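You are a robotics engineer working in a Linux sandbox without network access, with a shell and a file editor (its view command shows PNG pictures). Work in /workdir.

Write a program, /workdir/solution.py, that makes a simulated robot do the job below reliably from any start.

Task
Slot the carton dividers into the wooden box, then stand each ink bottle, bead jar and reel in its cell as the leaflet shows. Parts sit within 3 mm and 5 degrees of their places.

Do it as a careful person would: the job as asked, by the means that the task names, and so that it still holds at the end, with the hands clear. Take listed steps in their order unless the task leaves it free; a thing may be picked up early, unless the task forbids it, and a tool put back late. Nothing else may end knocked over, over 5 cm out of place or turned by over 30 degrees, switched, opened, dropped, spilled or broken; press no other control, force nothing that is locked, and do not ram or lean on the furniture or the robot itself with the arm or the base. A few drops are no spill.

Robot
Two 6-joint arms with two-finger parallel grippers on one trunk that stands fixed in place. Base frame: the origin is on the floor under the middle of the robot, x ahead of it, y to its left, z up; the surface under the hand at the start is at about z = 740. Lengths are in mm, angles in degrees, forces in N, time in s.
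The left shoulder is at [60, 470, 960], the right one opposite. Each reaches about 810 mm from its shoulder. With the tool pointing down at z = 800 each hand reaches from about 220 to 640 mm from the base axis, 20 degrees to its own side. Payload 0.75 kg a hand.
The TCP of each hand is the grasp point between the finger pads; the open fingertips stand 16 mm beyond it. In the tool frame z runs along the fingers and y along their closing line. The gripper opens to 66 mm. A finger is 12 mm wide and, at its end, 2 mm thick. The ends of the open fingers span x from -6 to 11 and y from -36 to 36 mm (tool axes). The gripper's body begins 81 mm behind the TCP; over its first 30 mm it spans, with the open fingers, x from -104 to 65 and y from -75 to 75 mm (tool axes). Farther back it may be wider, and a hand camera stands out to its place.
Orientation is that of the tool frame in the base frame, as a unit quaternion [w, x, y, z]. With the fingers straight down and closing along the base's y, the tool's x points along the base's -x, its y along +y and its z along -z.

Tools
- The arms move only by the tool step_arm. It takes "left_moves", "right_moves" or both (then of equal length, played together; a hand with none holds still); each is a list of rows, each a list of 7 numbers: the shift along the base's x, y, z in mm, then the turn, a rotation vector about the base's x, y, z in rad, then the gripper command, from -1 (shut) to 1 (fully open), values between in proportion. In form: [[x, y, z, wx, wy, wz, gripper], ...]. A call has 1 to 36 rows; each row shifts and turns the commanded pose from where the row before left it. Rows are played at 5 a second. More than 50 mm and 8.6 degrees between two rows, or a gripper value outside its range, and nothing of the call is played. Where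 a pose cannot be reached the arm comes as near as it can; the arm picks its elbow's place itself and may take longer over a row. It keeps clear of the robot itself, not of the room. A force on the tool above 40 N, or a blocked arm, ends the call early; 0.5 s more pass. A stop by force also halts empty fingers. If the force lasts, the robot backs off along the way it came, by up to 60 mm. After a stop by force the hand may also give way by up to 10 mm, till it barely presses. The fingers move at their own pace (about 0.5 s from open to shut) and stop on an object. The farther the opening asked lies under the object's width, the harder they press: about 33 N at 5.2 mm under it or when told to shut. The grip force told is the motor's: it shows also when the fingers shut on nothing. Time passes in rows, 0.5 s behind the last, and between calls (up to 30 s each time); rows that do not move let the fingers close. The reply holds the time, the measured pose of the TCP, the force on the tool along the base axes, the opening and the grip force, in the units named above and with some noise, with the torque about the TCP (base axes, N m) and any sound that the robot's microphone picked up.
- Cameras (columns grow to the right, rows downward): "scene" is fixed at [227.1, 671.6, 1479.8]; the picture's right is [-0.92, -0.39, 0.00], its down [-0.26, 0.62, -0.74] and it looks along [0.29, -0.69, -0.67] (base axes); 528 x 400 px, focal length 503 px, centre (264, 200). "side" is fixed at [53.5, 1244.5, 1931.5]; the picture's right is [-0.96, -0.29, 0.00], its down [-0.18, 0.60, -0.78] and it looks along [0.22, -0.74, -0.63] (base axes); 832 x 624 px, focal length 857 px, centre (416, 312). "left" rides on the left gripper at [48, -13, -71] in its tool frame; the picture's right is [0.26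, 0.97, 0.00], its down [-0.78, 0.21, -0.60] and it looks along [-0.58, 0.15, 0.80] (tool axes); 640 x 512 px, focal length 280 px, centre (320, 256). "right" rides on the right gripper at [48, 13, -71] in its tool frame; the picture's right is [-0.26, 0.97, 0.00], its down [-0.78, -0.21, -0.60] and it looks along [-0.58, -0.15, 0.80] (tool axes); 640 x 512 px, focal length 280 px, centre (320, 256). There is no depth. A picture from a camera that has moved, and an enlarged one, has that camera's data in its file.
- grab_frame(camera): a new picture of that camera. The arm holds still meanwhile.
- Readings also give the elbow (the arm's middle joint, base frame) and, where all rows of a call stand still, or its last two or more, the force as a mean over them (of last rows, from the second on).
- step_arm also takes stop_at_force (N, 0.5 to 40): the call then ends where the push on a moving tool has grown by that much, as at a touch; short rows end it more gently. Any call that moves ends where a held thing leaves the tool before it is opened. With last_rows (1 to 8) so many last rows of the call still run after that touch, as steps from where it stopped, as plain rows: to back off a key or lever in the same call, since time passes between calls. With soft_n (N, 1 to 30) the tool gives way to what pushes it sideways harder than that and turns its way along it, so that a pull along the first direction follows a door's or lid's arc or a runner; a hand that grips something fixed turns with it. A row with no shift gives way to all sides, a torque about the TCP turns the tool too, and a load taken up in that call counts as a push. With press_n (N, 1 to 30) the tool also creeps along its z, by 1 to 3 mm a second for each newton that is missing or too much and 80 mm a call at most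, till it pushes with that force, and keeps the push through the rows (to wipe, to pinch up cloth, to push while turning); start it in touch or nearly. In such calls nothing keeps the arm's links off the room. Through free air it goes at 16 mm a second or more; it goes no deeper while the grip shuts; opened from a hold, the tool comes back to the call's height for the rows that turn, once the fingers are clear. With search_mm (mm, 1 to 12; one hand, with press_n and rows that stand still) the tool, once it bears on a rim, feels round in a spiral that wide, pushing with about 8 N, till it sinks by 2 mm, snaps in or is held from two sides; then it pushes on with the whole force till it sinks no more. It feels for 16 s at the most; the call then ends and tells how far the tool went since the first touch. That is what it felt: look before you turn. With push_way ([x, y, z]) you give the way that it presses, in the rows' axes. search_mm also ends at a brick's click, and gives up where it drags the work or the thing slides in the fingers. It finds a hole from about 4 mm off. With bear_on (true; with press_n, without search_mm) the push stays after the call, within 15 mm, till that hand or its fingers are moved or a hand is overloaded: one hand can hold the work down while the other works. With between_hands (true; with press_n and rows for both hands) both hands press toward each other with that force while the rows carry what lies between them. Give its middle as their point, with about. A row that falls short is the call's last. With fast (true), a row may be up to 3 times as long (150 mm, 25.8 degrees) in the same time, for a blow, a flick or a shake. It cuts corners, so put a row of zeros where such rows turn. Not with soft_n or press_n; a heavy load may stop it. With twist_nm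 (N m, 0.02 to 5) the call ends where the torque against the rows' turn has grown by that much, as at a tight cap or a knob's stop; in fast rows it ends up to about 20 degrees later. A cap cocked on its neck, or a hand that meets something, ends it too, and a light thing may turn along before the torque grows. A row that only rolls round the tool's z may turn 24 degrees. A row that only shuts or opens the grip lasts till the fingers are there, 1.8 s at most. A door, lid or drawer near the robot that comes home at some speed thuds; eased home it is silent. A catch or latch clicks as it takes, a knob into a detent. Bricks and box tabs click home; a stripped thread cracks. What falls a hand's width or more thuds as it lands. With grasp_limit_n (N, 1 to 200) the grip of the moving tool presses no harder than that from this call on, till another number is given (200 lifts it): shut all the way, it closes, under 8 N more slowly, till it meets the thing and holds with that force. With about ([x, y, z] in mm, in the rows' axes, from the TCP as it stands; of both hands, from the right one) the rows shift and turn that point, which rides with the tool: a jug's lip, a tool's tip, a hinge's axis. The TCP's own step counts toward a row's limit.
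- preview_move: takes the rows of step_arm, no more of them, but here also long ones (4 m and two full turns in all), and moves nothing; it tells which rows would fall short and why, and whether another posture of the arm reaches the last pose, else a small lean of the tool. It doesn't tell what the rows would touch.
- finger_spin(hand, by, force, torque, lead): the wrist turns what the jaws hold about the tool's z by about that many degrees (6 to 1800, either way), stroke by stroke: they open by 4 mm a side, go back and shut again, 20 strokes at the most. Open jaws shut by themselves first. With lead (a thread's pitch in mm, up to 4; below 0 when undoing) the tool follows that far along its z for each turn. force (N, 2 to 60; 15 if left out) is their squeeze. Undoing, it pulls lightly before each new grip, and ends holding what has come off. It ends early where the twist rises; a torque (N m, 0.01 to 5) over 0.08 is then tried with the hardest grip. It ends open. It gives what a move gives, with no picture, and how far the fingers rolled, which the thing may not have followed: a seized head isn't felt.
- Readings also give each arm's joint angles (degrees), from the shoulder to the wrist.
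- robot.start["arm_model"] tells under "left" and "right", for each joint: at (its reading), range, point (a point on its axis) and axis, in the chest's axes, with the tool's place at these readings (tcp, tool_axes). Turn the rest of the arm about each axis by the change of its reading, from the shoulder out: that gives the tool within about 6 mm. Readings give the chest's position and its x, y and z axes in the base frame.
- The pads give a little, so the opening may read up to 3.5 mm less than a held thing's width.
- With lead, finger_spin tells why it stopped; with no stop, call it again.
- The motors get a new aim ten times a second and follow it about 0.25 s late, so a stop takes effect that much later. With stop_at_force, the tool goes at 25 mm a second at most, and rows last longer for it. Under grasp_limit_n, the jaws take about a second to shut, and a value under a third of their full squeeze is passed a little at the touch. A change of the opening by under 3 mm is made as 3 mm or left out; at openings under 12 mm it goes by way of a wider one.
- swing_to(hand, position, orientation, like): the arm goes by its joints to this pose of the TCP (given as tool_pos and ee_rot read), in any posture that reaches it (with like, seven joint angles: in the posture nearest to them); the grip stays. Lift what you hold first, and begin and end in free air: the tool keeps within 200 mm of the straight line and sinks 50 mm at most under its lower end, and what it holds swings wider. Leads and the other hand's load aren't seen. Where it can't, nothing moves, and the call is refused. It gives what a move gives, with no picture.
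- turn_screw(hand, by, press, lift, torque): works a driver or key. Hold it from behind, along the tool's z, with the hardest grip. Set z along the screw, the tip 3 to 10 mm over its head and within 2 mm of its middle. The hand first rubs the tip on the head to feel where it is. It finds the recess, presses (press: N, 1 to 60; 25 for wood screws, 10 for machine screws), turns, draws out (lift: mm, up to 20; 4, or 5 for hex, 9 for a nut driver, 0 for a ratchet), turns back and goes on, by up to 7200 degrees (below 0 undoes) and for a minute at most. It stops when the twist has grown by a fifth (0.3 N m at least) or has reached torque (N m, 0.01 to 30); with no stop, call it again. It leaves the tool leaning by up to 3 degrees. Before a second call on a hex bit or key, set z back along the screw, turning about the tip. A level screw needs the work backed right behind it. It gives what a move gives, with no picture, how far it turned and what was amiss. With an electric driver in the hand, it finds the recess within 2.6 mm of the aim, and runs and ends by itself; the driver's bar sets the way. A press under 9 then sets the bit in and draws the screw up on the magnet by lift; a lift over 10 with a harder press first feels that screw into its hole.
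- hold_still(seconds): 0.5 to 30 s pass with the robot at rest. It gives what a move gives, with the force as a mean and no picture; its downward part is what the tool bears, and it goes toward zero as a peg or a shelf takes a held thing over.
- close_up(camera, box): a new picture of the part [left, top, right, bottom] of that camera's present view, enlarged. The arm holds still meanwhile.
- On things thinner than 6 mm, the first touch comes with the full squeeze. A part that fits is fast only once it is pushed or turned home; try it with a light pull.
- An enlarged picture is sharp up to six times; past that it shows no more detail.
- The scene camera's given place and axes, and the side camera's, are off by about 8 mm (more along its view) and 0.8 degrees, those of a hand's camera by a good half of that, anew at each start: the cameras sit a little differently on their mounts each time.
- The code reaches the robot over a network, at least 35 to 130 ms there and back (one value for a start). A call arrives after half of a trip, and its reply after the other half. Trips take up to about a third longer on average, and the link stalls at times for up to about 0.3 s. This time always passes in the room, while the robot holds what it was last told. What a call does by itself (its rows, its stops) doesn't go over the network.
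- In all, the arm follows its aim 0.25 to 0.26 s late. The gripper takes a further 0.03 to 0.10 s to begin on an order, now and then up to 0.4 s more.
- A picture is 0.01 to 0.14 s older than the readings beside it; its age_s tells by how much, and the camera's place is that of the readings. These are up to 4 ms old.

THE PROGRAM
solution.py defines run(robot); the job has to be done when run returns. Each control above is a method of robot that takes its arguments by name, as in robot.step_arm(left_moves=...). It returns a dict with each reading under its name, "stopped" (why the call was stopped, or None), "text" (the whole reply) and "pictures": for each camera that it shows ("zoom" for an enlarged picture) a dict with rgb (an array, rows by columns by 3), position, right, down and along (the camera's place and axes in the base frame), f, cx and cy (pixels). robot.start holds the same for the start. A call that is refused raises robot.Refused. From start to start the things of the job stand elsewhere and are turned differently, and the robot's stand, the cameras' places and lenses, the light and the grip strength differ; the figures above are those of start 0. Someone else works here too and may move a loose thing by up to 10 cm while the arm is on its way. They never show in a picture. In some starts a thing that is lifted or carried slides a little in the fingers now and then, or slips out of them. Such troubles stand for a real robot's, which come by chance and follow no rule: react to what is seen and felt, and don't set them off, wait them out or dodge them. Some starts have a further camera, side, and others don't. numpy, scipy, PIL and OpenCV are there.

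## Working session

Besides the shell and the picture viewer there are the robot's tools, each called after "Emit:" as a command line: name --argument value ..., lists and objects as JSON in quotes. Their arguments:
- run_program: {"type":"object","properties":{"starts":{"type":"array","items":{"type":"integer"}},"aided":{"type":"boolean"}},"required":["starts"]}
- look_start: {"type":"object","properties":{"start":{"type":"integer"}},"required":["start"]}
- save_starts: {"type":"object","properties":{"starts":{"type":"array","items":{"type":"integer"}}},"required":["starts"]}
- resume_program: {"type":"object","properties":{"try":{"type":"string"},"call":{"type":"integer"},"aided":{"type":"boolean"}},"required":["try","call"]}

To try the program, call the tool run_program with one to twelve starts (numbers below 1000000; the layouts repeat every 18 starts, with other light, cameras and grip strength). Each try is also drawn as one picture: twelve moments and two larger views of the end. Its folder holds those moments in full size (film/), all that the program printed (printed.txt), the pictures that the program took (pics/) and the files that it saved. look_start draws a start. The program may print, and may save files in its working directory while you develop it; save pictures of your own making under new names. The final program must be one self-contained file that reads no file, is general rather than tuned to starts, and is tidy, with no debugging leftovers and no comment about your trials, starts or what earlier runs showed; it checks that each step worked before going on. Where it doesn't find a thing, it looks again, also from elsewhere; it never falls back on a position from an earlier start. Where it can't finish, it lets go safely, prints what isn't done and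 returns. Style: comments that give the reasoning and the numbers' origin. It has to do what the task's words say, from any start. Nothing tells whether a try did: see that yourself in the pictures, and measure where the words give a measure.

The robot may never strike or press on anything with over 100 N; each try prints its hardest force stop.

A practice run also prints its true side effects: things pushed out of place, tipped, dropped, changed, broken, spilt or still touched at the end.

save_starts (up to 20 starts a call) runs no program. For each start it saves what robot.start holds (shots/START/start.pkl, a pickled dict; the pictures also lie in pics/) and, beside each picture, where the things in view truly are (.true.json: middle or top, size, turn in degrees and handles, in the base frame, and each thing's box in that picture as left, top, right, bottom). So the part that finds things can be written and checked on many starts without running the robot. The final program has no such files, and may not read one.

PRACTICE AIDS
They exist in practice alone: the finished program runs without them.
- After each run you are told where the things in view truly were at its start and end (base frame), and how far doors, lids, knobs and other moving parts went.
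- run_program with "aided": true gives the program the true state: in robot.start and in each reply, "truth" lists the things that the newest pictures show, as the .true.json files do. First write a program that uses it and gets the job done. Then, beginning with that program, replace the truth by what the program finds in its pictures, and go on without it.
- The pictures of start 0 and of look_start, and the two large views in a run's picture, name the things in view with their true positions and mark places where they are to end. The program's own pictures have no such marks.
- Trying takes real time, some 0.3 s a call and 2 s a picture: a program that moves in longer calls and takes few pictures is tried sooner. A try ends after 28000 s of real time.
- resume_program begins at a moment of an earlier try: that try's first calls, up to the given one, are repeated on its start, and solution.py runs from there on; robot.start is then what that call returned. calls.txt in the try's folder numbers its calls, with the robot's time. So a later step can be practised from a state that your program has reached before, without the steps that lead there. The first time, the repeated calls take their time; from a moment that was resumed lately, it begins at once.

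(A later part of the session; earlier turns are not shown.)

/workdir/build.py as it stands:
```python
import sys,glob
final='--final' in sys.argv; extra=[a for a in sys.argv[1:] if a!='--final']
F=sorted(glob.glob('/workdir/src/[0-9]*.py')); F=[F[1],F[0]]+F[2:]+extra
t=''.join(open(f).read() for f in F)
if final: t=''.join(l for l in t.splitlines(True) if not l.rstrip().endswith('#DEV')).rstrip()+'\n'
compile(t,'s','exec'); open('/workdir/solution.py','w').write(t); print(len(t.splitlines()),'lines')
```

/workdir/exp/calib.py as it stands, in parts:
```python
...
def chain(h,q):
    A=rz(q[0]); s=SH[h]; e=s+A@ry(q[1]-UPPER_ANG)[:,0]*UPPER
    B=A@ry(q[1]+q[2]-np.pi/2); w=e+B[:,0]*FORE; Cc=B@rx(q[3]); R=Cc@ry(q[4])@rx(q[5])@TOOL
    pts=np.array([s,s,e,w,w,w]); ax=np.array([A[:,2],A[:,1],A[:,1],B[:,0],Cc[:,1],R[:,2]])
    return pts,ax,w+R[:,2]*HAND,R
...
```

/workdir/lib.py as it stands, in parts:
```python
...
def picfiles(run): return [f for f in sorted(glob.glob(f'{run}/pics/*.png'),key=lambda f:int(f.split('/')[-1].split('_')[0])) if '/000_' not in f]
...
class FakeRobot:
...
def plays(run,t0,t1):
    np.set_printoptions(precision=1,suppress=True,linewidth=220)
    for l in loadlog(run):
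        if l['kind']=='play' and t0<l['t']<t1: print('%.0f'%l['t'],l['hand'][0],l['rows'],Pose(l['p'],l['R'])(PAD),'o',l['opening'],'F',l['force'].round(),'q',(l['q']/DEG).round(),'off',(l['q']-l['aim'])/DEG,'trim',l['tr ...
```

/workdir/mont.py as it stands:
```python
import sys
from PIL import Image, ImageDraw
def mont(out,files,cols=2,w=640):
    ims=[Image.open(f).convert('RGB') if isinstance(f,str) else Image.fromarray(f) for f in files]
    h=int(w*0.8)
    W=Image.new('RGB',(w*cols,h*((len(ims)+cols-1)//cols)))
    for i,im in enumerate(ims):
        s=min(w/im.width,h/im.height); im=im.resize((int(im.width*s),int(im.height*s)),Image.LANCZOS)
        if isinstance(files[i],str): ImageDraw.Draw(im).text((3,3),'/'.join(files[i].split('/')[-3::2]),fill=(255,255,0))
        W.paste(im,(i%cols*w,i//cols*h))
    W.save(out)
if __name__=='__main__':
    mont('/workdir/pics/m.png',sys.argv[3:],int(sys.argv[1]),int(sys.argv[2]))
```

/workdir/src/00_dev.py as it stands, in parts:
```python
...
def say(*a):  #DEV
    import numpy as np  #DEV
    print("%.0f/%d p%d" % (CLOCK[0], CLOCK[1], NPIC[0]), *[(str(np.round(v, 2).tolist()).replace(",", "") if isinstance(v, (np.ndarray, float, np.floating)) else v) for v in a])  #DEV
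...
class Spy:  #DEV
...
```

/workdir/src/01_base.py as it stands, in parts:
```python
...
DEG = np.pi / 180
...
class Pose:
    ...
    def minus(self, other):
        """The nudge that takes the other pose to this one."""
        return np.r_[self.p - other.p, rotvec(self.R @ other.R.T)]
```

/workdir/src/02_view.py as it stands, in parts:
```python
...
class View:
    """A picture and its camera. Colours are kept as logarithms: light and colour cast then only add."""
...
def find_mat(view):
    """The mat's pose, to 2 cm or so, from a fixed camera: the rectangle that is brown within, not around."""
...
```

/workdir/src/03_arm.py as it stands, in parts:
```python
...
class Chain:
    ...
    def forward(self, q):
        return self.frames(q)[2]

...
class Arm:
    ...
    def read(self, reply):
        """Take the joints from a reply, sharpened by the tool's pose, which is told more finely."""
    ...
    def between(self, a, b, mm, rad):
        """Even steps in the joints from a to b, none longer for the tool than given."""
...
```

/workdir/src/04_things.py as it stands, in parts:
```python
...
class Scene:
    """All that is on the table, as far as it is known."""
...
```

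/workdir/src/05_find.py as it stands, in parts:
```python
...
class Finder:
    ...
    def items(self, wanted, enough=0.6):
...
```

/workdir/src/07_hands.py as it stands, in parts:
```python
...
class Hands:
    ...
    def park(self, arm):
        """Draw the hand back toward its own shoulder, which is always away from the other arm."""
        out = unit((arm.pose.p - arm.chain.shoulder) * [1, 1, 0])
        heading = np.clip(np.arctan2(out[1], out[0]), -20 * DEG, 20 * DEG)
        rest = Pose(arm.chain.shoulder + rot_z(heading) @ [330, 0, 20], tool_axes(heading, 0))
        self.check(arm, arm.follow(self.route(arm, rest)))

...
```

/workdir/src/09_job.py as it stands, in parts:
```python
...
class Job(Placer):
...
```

View /workdir/pics/m.png

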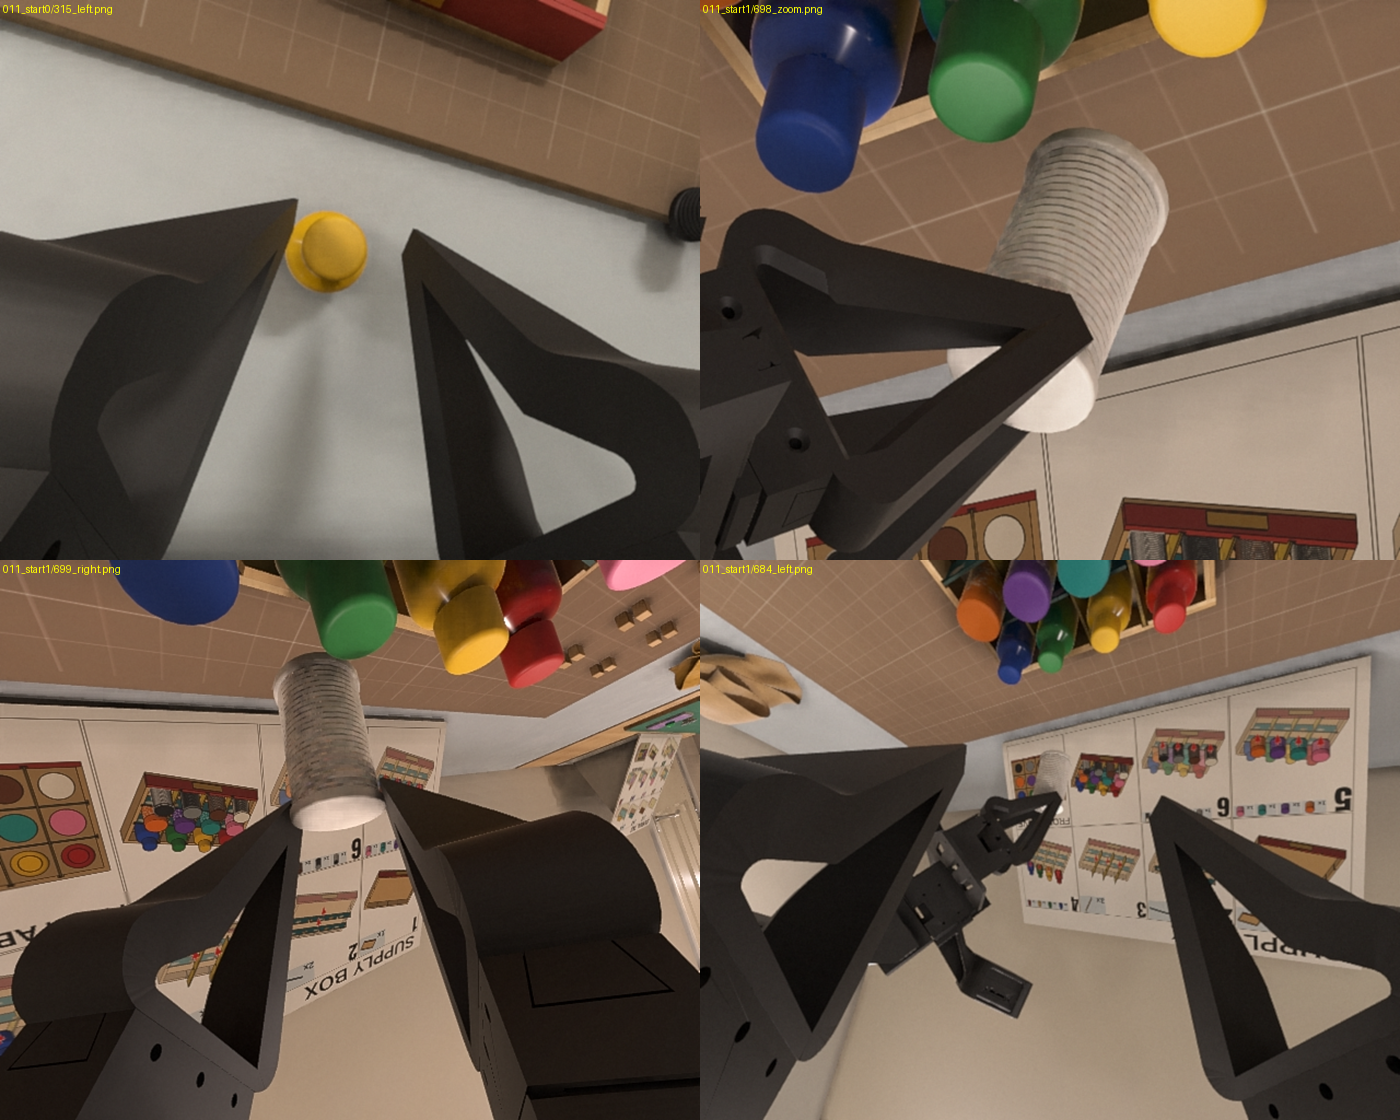

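```bash
cd /workdir && ./py - <<'E'
from lib import *
plays('runs/011_start1',928,956)
E
cat > exp/prev.py <<'E'
def run(robot):
    robot=Spy(robot)
    S=Scene(find_mat(View(robot.start['pictures']['scene']))[0]); J=Job(robot,S); L,R=J.arms
    J.park(R); J.park(L)
    def prev(a,qs):
        rows=[]; P=a.aim
        for q in qs:
            n=a.chain.forward(np.array(q)*DEG); rows.append([*n.minus(P).tolist(),1.]); P=n
        r=robot.preview_move(**{a.hand+'_moves':rows}); return r
    for q in ([-40,30,79,20,55,40],[-72,40,79,40,59,83],[-72,46,79,42,55,79],[-72,50,79,42,55,79],[-80,46,79,42,55,79],[-60,50,79,42,55,79],[-30,75,30,0,55,0],[-30,55,50,0,10,0],[-30,55,50,0,60,179]):
        r=prev(L,[q]); print(q,{k:v for k,v in r.items() if k!='text'},r['text'])
    def mv(a,q):
        q=np.array(q)*DEG; rows=[]
        for k in a.between(a.aim_q,q,40,8*DEG):
            n=a.chain.forward(k); rows.append([*n.minus(a.aim).tolist(),0.]); a.aim=n; a.aim_q=k
        r=robot.step_arm(**{a.hand+'_moves':rows}); a.read(r)
        say(q/DEG,(a.q-q)/DEG,a.force,[l for l in r['text'].split('\n') if not l.startswith(('left_','right_','chest','t:','left joints','right joints'))])
    for q in ([-72,35,79,40,59,83],[-72,40,79,40,59,83],[-72,42,79,42,55,79],[-72,44,79,42,55,79],[-72,45,79,42,55,79],[-72,46,79,42,55,79]): mv(L,q)
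    robot.grab_frame(camera='scene'); robot.grab_frame(camera='side')
    mv(L,[-72,35,79,40,59,83])
E
python3 build.py exp/prev.py
```

```text
935 r 32 [626.1 -31.9 833.3] o 65.7 F [-3. -2.  1.] q [39. 67. 28. -5. 47.  1.] off [ 0.2  2.  -7.4  1.1  8.  -1.4] trim [-0.  -1.8 -1.4]
937 r 3 [627.6 -31.9 828. ] o 45.6 F [ 8.  6. -1.] q [39. 67. 29. -5. 45.  2.] off [-0.3  2.9 -7.   1.3  7.6 -1.4] trim [-0.1 -1.3 -2.2]
939 r 5 [626.6 -33.  806.1] o 45.6 F [3. 1. 2.] q [39. 67. 34. -6. 40.  2.] off [-0.1 -0.  -3.9  1.4  6.2 -1.4] trim [-0.1 -0.5 -2.7]
940 r 1 [626.3 -33.  803.2] o 45.6 F [6. 4. 0.] q [39. 67. 34. -6. 39.  2.] off [-0.1  0.7 -4.6  1.6  6.9 -1.6] trim [-0.1 -0.6 -3.2]
940 r 1 [626.  -33.1 801.1] o 45.6 F [5. 3. 0.] q [39. 67. 35. -6. 38.  2.] off [-0.1  0.7 -4.7  1.9  6.9 -2. ] trim [-0.1 -0.6 -3.7]
941 r 1 [626.5 -34.5 797.4] o 45.6 F [ 6.  4. -1.] q [39. 67. 35. -6. 37.  2.] off [-0.1  0.7 -4.4  1.7  6.6 -2.2] trim [-0.1 -0.6 -4.2]
942 r 1 [627.  -34.8 797.5] o 45.6 F [ 4.  3. -0.] q [39. 67. 35. -7. 37.  3.] off [-0.1  0.7 -3.8  1.   6.4 -1.4] trim [-0.1 -0.6 -4.4]
943 r 1 [627.1 -31.6 799.3] o 45.6 F [ 2.  2. -1.] q [39. 67. 35. -6. 37.  2.] off [-0.1  0.7 -3.9  1.3  6.1 -1.2] trim [-0.1 -0.6 -4.4]
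945 r 4 [627.7 -31.6 799.7] o 30.7 F [ 7.  5. -0.] q [39. 67. 35. -6. 36.  3.] off [-0.1  0.7 -3.8  1.3  6.  -1.1] trim [-0.1 -0.6 -4.4]
948 r 10 [634.  -26.3 903.6] o 30.7 F [-7. -6.  0.] q [39. 65. 19. -5. 53.  2.] off [ -0.1   5.2 -14.    1.5  11.4  -1.6] trim [-0.1 -0.6 -4.4]
950 l 10 [367.6 359.2 973.7] o 66.0 F [ 3. -2. -0.] q [-19.  -2. 107.  -1.  75.   2.] off [-0.3  1.2  0.2 -0.3 -0.2  0. ] trim [-0.1  0.4  0.1]
951 r 7 [623.8 -10.9 909.9] o 30.7 F [-5. -4.  0.] q [40. 67. 15. -5. 55.  1.] off [-13.8  11.9 -28.4  -6.3  17.8  10.3] trim [-0.1 -0.1 -4.9]
954 l 9 [484.2  90.4 982.8] o 66.0 F [-5.  4. -1.] q [-40.  21.  81.  -2.  43.   2.] off [ 0.1  0.2  1.4 -0.2  0.  -0.4] trim [-0.1  0.2  0.1]
955 l 3 [ 457.2  114.3 1017.5] o 66.0 F [ 6. -5.  2.] q [-40.  13.  86.  -2.  45.   2.] off [ 0.3  1.6  0.3 -0.3  0.2  0.2] trim [-0.1  0.1  0.3]
2126 lines
```

Emit:
run_program --starts '[0]'

```text
start 0: the program ran to its end; ended at 16 s after 20 calls; force stops 0; side effects: none; picture: runs/012_start0/film.png
truly, at the start (base frame, mm): long divider middle [565.0, 245.0, 760.0], turned -90.0 degrees; long divider middle [605.0, 245.0, 760.0], turned -90.0 degrees; short divider middle [445.0, 245.0, 760.0], turned -90.0 degrees; short divider middle [485.0, 245.0, 760.0], turned -90.0 degrees; short divider middle [525.0, 245.0, 760.0], turned -90.0 degrees; red ink bottle middle [661.0, -35.0, 778.0], turned 47.0 degrees; yellow ink bottle middle [328.0, -10.0, 769.0], turned 44.0 degrees; green ink bottle middle [623.0, -328.0, 778.0], turned 136.0 degrees; blue ink bottle middle [507.0, -339.0, 778.0], turned 79.0 degrees; pink bead jar middle [408.0, -285.0, 772.0], turned 169.0 degrees; teal bead jar middle [681.0, 141.0, 772.0],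 turned -166.0 degrees; purple bead jar middle [651.0, -133.0, 772.0], turned 159.0 degrees; orange bead jar middle [635.0, 84.0, 772.0], turned 15.0 degrees; white thread reel middle [648.0, -197.0, 775.0], turned 157.0 degrees; brown thread reel middle [532.0, -235.0, 775.0], turned 127.0 degrees; grey thread reel middle [685.0, -364.0, 775.0], turned -20.0 degrees
truly, at the end (base frame, mm): long divider middle [565.0, 245.0, 760.0], turned -90.0 degrees; long divider middle [605.0, 245.0, 760.0], turned -90.0 degrees; short divider middle [445.0, 245.0, 760.0], turned -90.0 degrees; short divider middle [485.0, 245.0, 760.0], turned -90.0 degrees; short divider middle [525.0, 245.0, 760.0], turned -90.0 degrees; red ink bottle middle [661.0, -35.0, 778.0], turned 47.0 degrees; yellow ink bottle middle [328.0, -10.0, 769.0], turned 44.0 degrees; green ink bottle middle [623.0, -328.0, 778.0], turned 136.0 degrees; blue ink bottle middle [507.0, -339.0, 778.0], turned 79.0 degrees; pink bead jar middle [408.0, -285.0, 772.0], turned 169.0 degrees; teal bead jar middle [681.0, 141.0, 772.0], turned -166.0 degrees; purple bead jar middle [651.0, -133.0, 772.0], turned 159.0 degrees; orange bead jar middle [635.0, 84.0, 772.0], turned 15.0 degrees; white thread reel middle [648.0, -197.0, 775.0], turned 157.0 degrees; brown thread reel middle [532.0, -235.0, 775.0], turned 127.0 degrees; grey thread reel middle [685.0, -364.0, 775.0], turned -20.0 degrees
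t does with the tool turned by [1.0, 15.0, 0.0] degrees about the base axes)
[-60, 50, 79, 42, 55, 79] {'stopped': None, 'every row is in reach': '', 'pictures': {}} every row is in reach
[-30, 75, 30, 0, 55, 0] {'stopped': None, 'left hand would fall short': 'row 1 (row 1: joint 2 at its end (1 is at the shoulder); short by 13.0 mm and 0.0 degrees; no clear posture reaches the last pose from here; it does with the tool turned by [-8.0, -13.0, 0.0] degrees about the base axes)', 'pictures': {}} left hand would fall short: row 1 (row 1: joint 2 at its end (1 is at the shoulder); short by 13.0 mm and 0.0 degrees; no clear posture reaches the last pose from here; it does with the tool turned by [-8.0, -13.0, 0.0] degrees about the base axes)
[-30, 55, 50, 0, 10, 0] {'stopped': None, 'every row is in reach': '', 'pictures': {}} every row is in reach
[-30, 55, 50, 0, 60, 179] {'stopped': None, 'left hand would fall short': 'row 1 (row 1: joint 6 at its end (1 is at the shoulder); short by 9.0 mm and 5.0 degrees; no clear posture reaches the last pose from here; it does with the tool turned by [4.0, -14.0, 3.0] degrees about the base axes)', 'pictures': {}} left hand would fall short: row 1 (row 1: joint 6 at its end (1 is at the shoulder); short by 9.0 mm and 5.0 degrees; no clear posture reaches the last pose from here; it does with the tool turned by [4.0, -14.0, 3.0] degrees about the base axes)
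5/12 p0 [-72.0 35.0 79.0 40.0 59.0 83.0] [0.02 0.77 0.78 -0.25 0.17 -0.51] [-2.3 7.4 0.3] []
5/13 p0 [-72.0 40.0 79.0 40.0 59.0 83.0] [-0.02 0.78 0.6 -0.09 0.02 -0.43] [-2.3 5.8 1.4] []
5/14 p0 [-72.0 42.0 79.0 42.0 55.0 79.0] [-0.03 0.97 0.38 -0.29 0.39 0.46] [-1.8 7.5 1.2] []
5/15 p0 [-72.0 44.0 79.0 42.0 55.0 79.0] [0.08 -0.54 0.05 -0.23 0.04 0.38] [-1.2 7.3 10.3] ["left hand out of reach, approached as far as the arm can: row 1 (row 1: the arm would meet the robot's body; short by 5.0 mm and 0.0 degrees)"]
5/16 p0 [-72.0 45.0 79.0 42.0 55.0 79.0] [0.09 -1.55 0.07 -0.2 -0.02 0.42] [-1.3 5.4 11.7] ["left hand out of reach, approached as far as the arm can: row 1 (row 1: the arm would meet the robot's body; short by 9.0 mm and 1.0 degrees)"]
5/17 p0 [-72.0 46.0 79.0 42.0 55.0 79.0] [0.1 -2.54 0.06 -0.2 -0.03 0.42] [-1.5 5.1 10.9] ["left hand out of reach, approached as far as the arm can: row 1 (row 1: the arm would meet the robot's body; short by 9.0 mm and 1.0 degrees)"]
5/20 p2 [-72.0 35.0 79.0 40.0 59.0 83.0] [0.01 0.7 -0.94 -0.2 0.82 -0.02] [-0.6 -0.1 -3.5] []
```

```bash
cd /workdir && ./py - <<'E'
from lib import *
from mont import mont
mont('pics/m.png',picfiles('runs/012_start0'),2,800)
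for s in (0,1,2):
    m=FakeRobot(s).start['arm_model']; print([m[h]['range'] for h in('left','right')][1])
plays('runs/011_start1',516,545)
E
head -5 runs/012_start0/printed.txt | sed "s/{.*} //" | cut -c1-300
```

```text
[[-175.0, 175.0], [-104.0, 70.0], [0.0, 0.0], [2.0, 178.0], [-175.0, 175.0], [-105.0, 126.0], [-175.0, 175.0]]
[[-175.0, 175.0], [-104.0, 70.0], [0.0, 0.0], [2.0, 178.0], [-175.0, 175.0], [-105.0, 126.0], [-175.0, 175.0]]
[[-175.0, 175.0], [-104.0, 70.0], [0.0, 0.0], [2.0, 178.0], [-175.0, 175.0], [-105.0, 126.0], [-175.0, 175.0]]
520 r 12 [ 734.2 -274.9  850.9] o 65.7 F [-11.  -5.   1.] q [ 21.  59.  40. -21.  43.  27.] off [-0.1 -0.4 -2.6  3.3  5.1 -4. ] trim [ 0.  -0.1 -2.8]
522 r 4 [ 732.  -270.9  829.9] o 45.6 F [-1. -2.  2.] q [ 21.  61.  41. -22.  41.  28.] off [-0.4 -0.4 -2.8  3.6  4.7 -4. ] trim [-0.2 -0.5 -3.1]
522 r 1 [ 733.3 -271.9  829.5] o 45.6 F [3. 2. 1.] q [ 21.  61.  41. -23.  41.  28.] off [-0.2 -0.6 -2.2  3.6  4.3 -4.1] trim [-0.2 -0.7 -3. ]
524 r 1 [ 732.3 -273.7  826.2] o 45.6 F [-6. -2.  1.] q [ 21.  61.  41. -23.  41.  29.] off [-0.1 -0.5 -2.4  3.6  5.  -4.1] trim [-0.2 -1.1 -2.9]
524 r 1 [ 733.9 -273.5  827.6] o 45.6 F [-2. -1.  0.] q [ 21.  61.  41. -24.  40.  30.] off [-0.1  0.2 -2.4  3.8  4.9 -4.2] trim [-0.2 -1.1 -2.9]
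527 r 9 [ 733.4 -272.3  765.4] o 45.6 F [-0. -1.  2.] q [ 21.  67.  42. -26.  33.  33.] off [ 0.1 -2.2  0.1  4.1  3.7 -4.6] trim [-0.2 -1.1 -2.9]
528 r 1 [ 732.5 -273.1  758.3] o 45.6 F [-10.  -5.   2.] q [ 21.  67.  42. -27.  33.  34.] off [-0.1 -2.1  0.7  4.1  3.1 -4.5] trim [-0.1 -1.6 -2.1]
529 r 1 [ 730.1 -274.8  750.3] o 45.6 F [5. 2. 1.] q [ 21.  68.  44. -28.  32.  35.] off [-0.1 -1.8  0.4  4.5  3.  -4.8] trim [-0.1 -2.1 -1.6]
530 r 1 [ 731.8 -275.9  753.8] o 45.6 F [-10.  -4.   3.] q [ 21.  68.  42. -28.  34.  35.] off [-0.1 -2.2  1.1  3.5  2.8 -3.4] trim [-0.1 -2.2 -1.3]
531 r 1 [ 733.4 -275.1  753.7] o 45.6 F [-3. -1.  0.] q [ 21.  68.  42. -28.  33.  35.] off [-0.1 -1.2 -0.1  4.4  3.2 -4.5] trim [-0.1 -2.5 -0.8]
532 r 1 [ 733.2 -274.7  753.6] o 45.6 F [-2. -1. -0.] q [ 21.  68.  42. -28.  33.  35.] off [-0.1 -1.2  0.7  4.1  2.8 -4.6] trim [-0.1 -2.5 -0.8]
533 r 4 [ 732.3 -276.1  753.4] o 31.0 F [-0.  0. -0.] q [ 21.  68.  42. -28.  33.  36.] off [-0.1 -1.2  0.1  4.1  3.4 -4.2] trim [-0.1 -2.5 -0.3]
536 r 11 [ 737.6 -276.2  848.3] o 31.0 F [-2. -1. -3.] q [ 21.  61.  37. -23.  45.  30.] off [-0.1  2.  -4.3  4.3  5.7 -4.5] trim [-0.1 -2.5 -0.3]
540 r 17 [ 437.6 -117.4  859.3] o 31.0 F [0. 1. 2.] q [ 59.  37.  82. -51.  64. 109.] off [-0.5 -2.6 -0.6  2.6  1.5 -3.9] trim [-0.1 -2.  -0.8]
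542 r 1 [ 435.8 -119.9  851.8] o 31.0 F [-4. -5.  0.] q [ 59.  38.  82. -50.  64. 108.] off [ 0.1 -2.5  0.3  2.1  1.1 -3.3] trim [-0.2 -2.7 -0.7]
[-40, 30, 79, 20, 55, 40] every row is in reach
[-72, 40, 79, 40, 59, 83] every row is in reach
[-72, 46, 79, 42, 55, 79] left hand would fall short: row 1 (row 1: the arm would meet the robot's body; short by 31.0 mm and 11.0 degrees; no clear posture reaches the last pose from here; it does with the tool turned by [-10.0, 10.0, -6.0] degrees about the base axes)
[-72, 50, 79, 42, 55, 79] left hand would fall short: row 1 (row 1: the arm would meet the robot's body; short by 59.0 mm and 23.0 degrees; no clear posture reaches the last pose from here; it does with the tool turned by [-1.0, 15.0, 1.0] degrees about the base axes)
[-80, 46, 79, 42, 55, 79] left hand would fall short: row 1 (row 1: the arm would meet the robot's body; short by 54.0 mm and 19.0 degrees; no clear posture reaches the last pose from here; it does with the tool turned by [1.0, 15.0, 0.0] degrees about the base axes)
```

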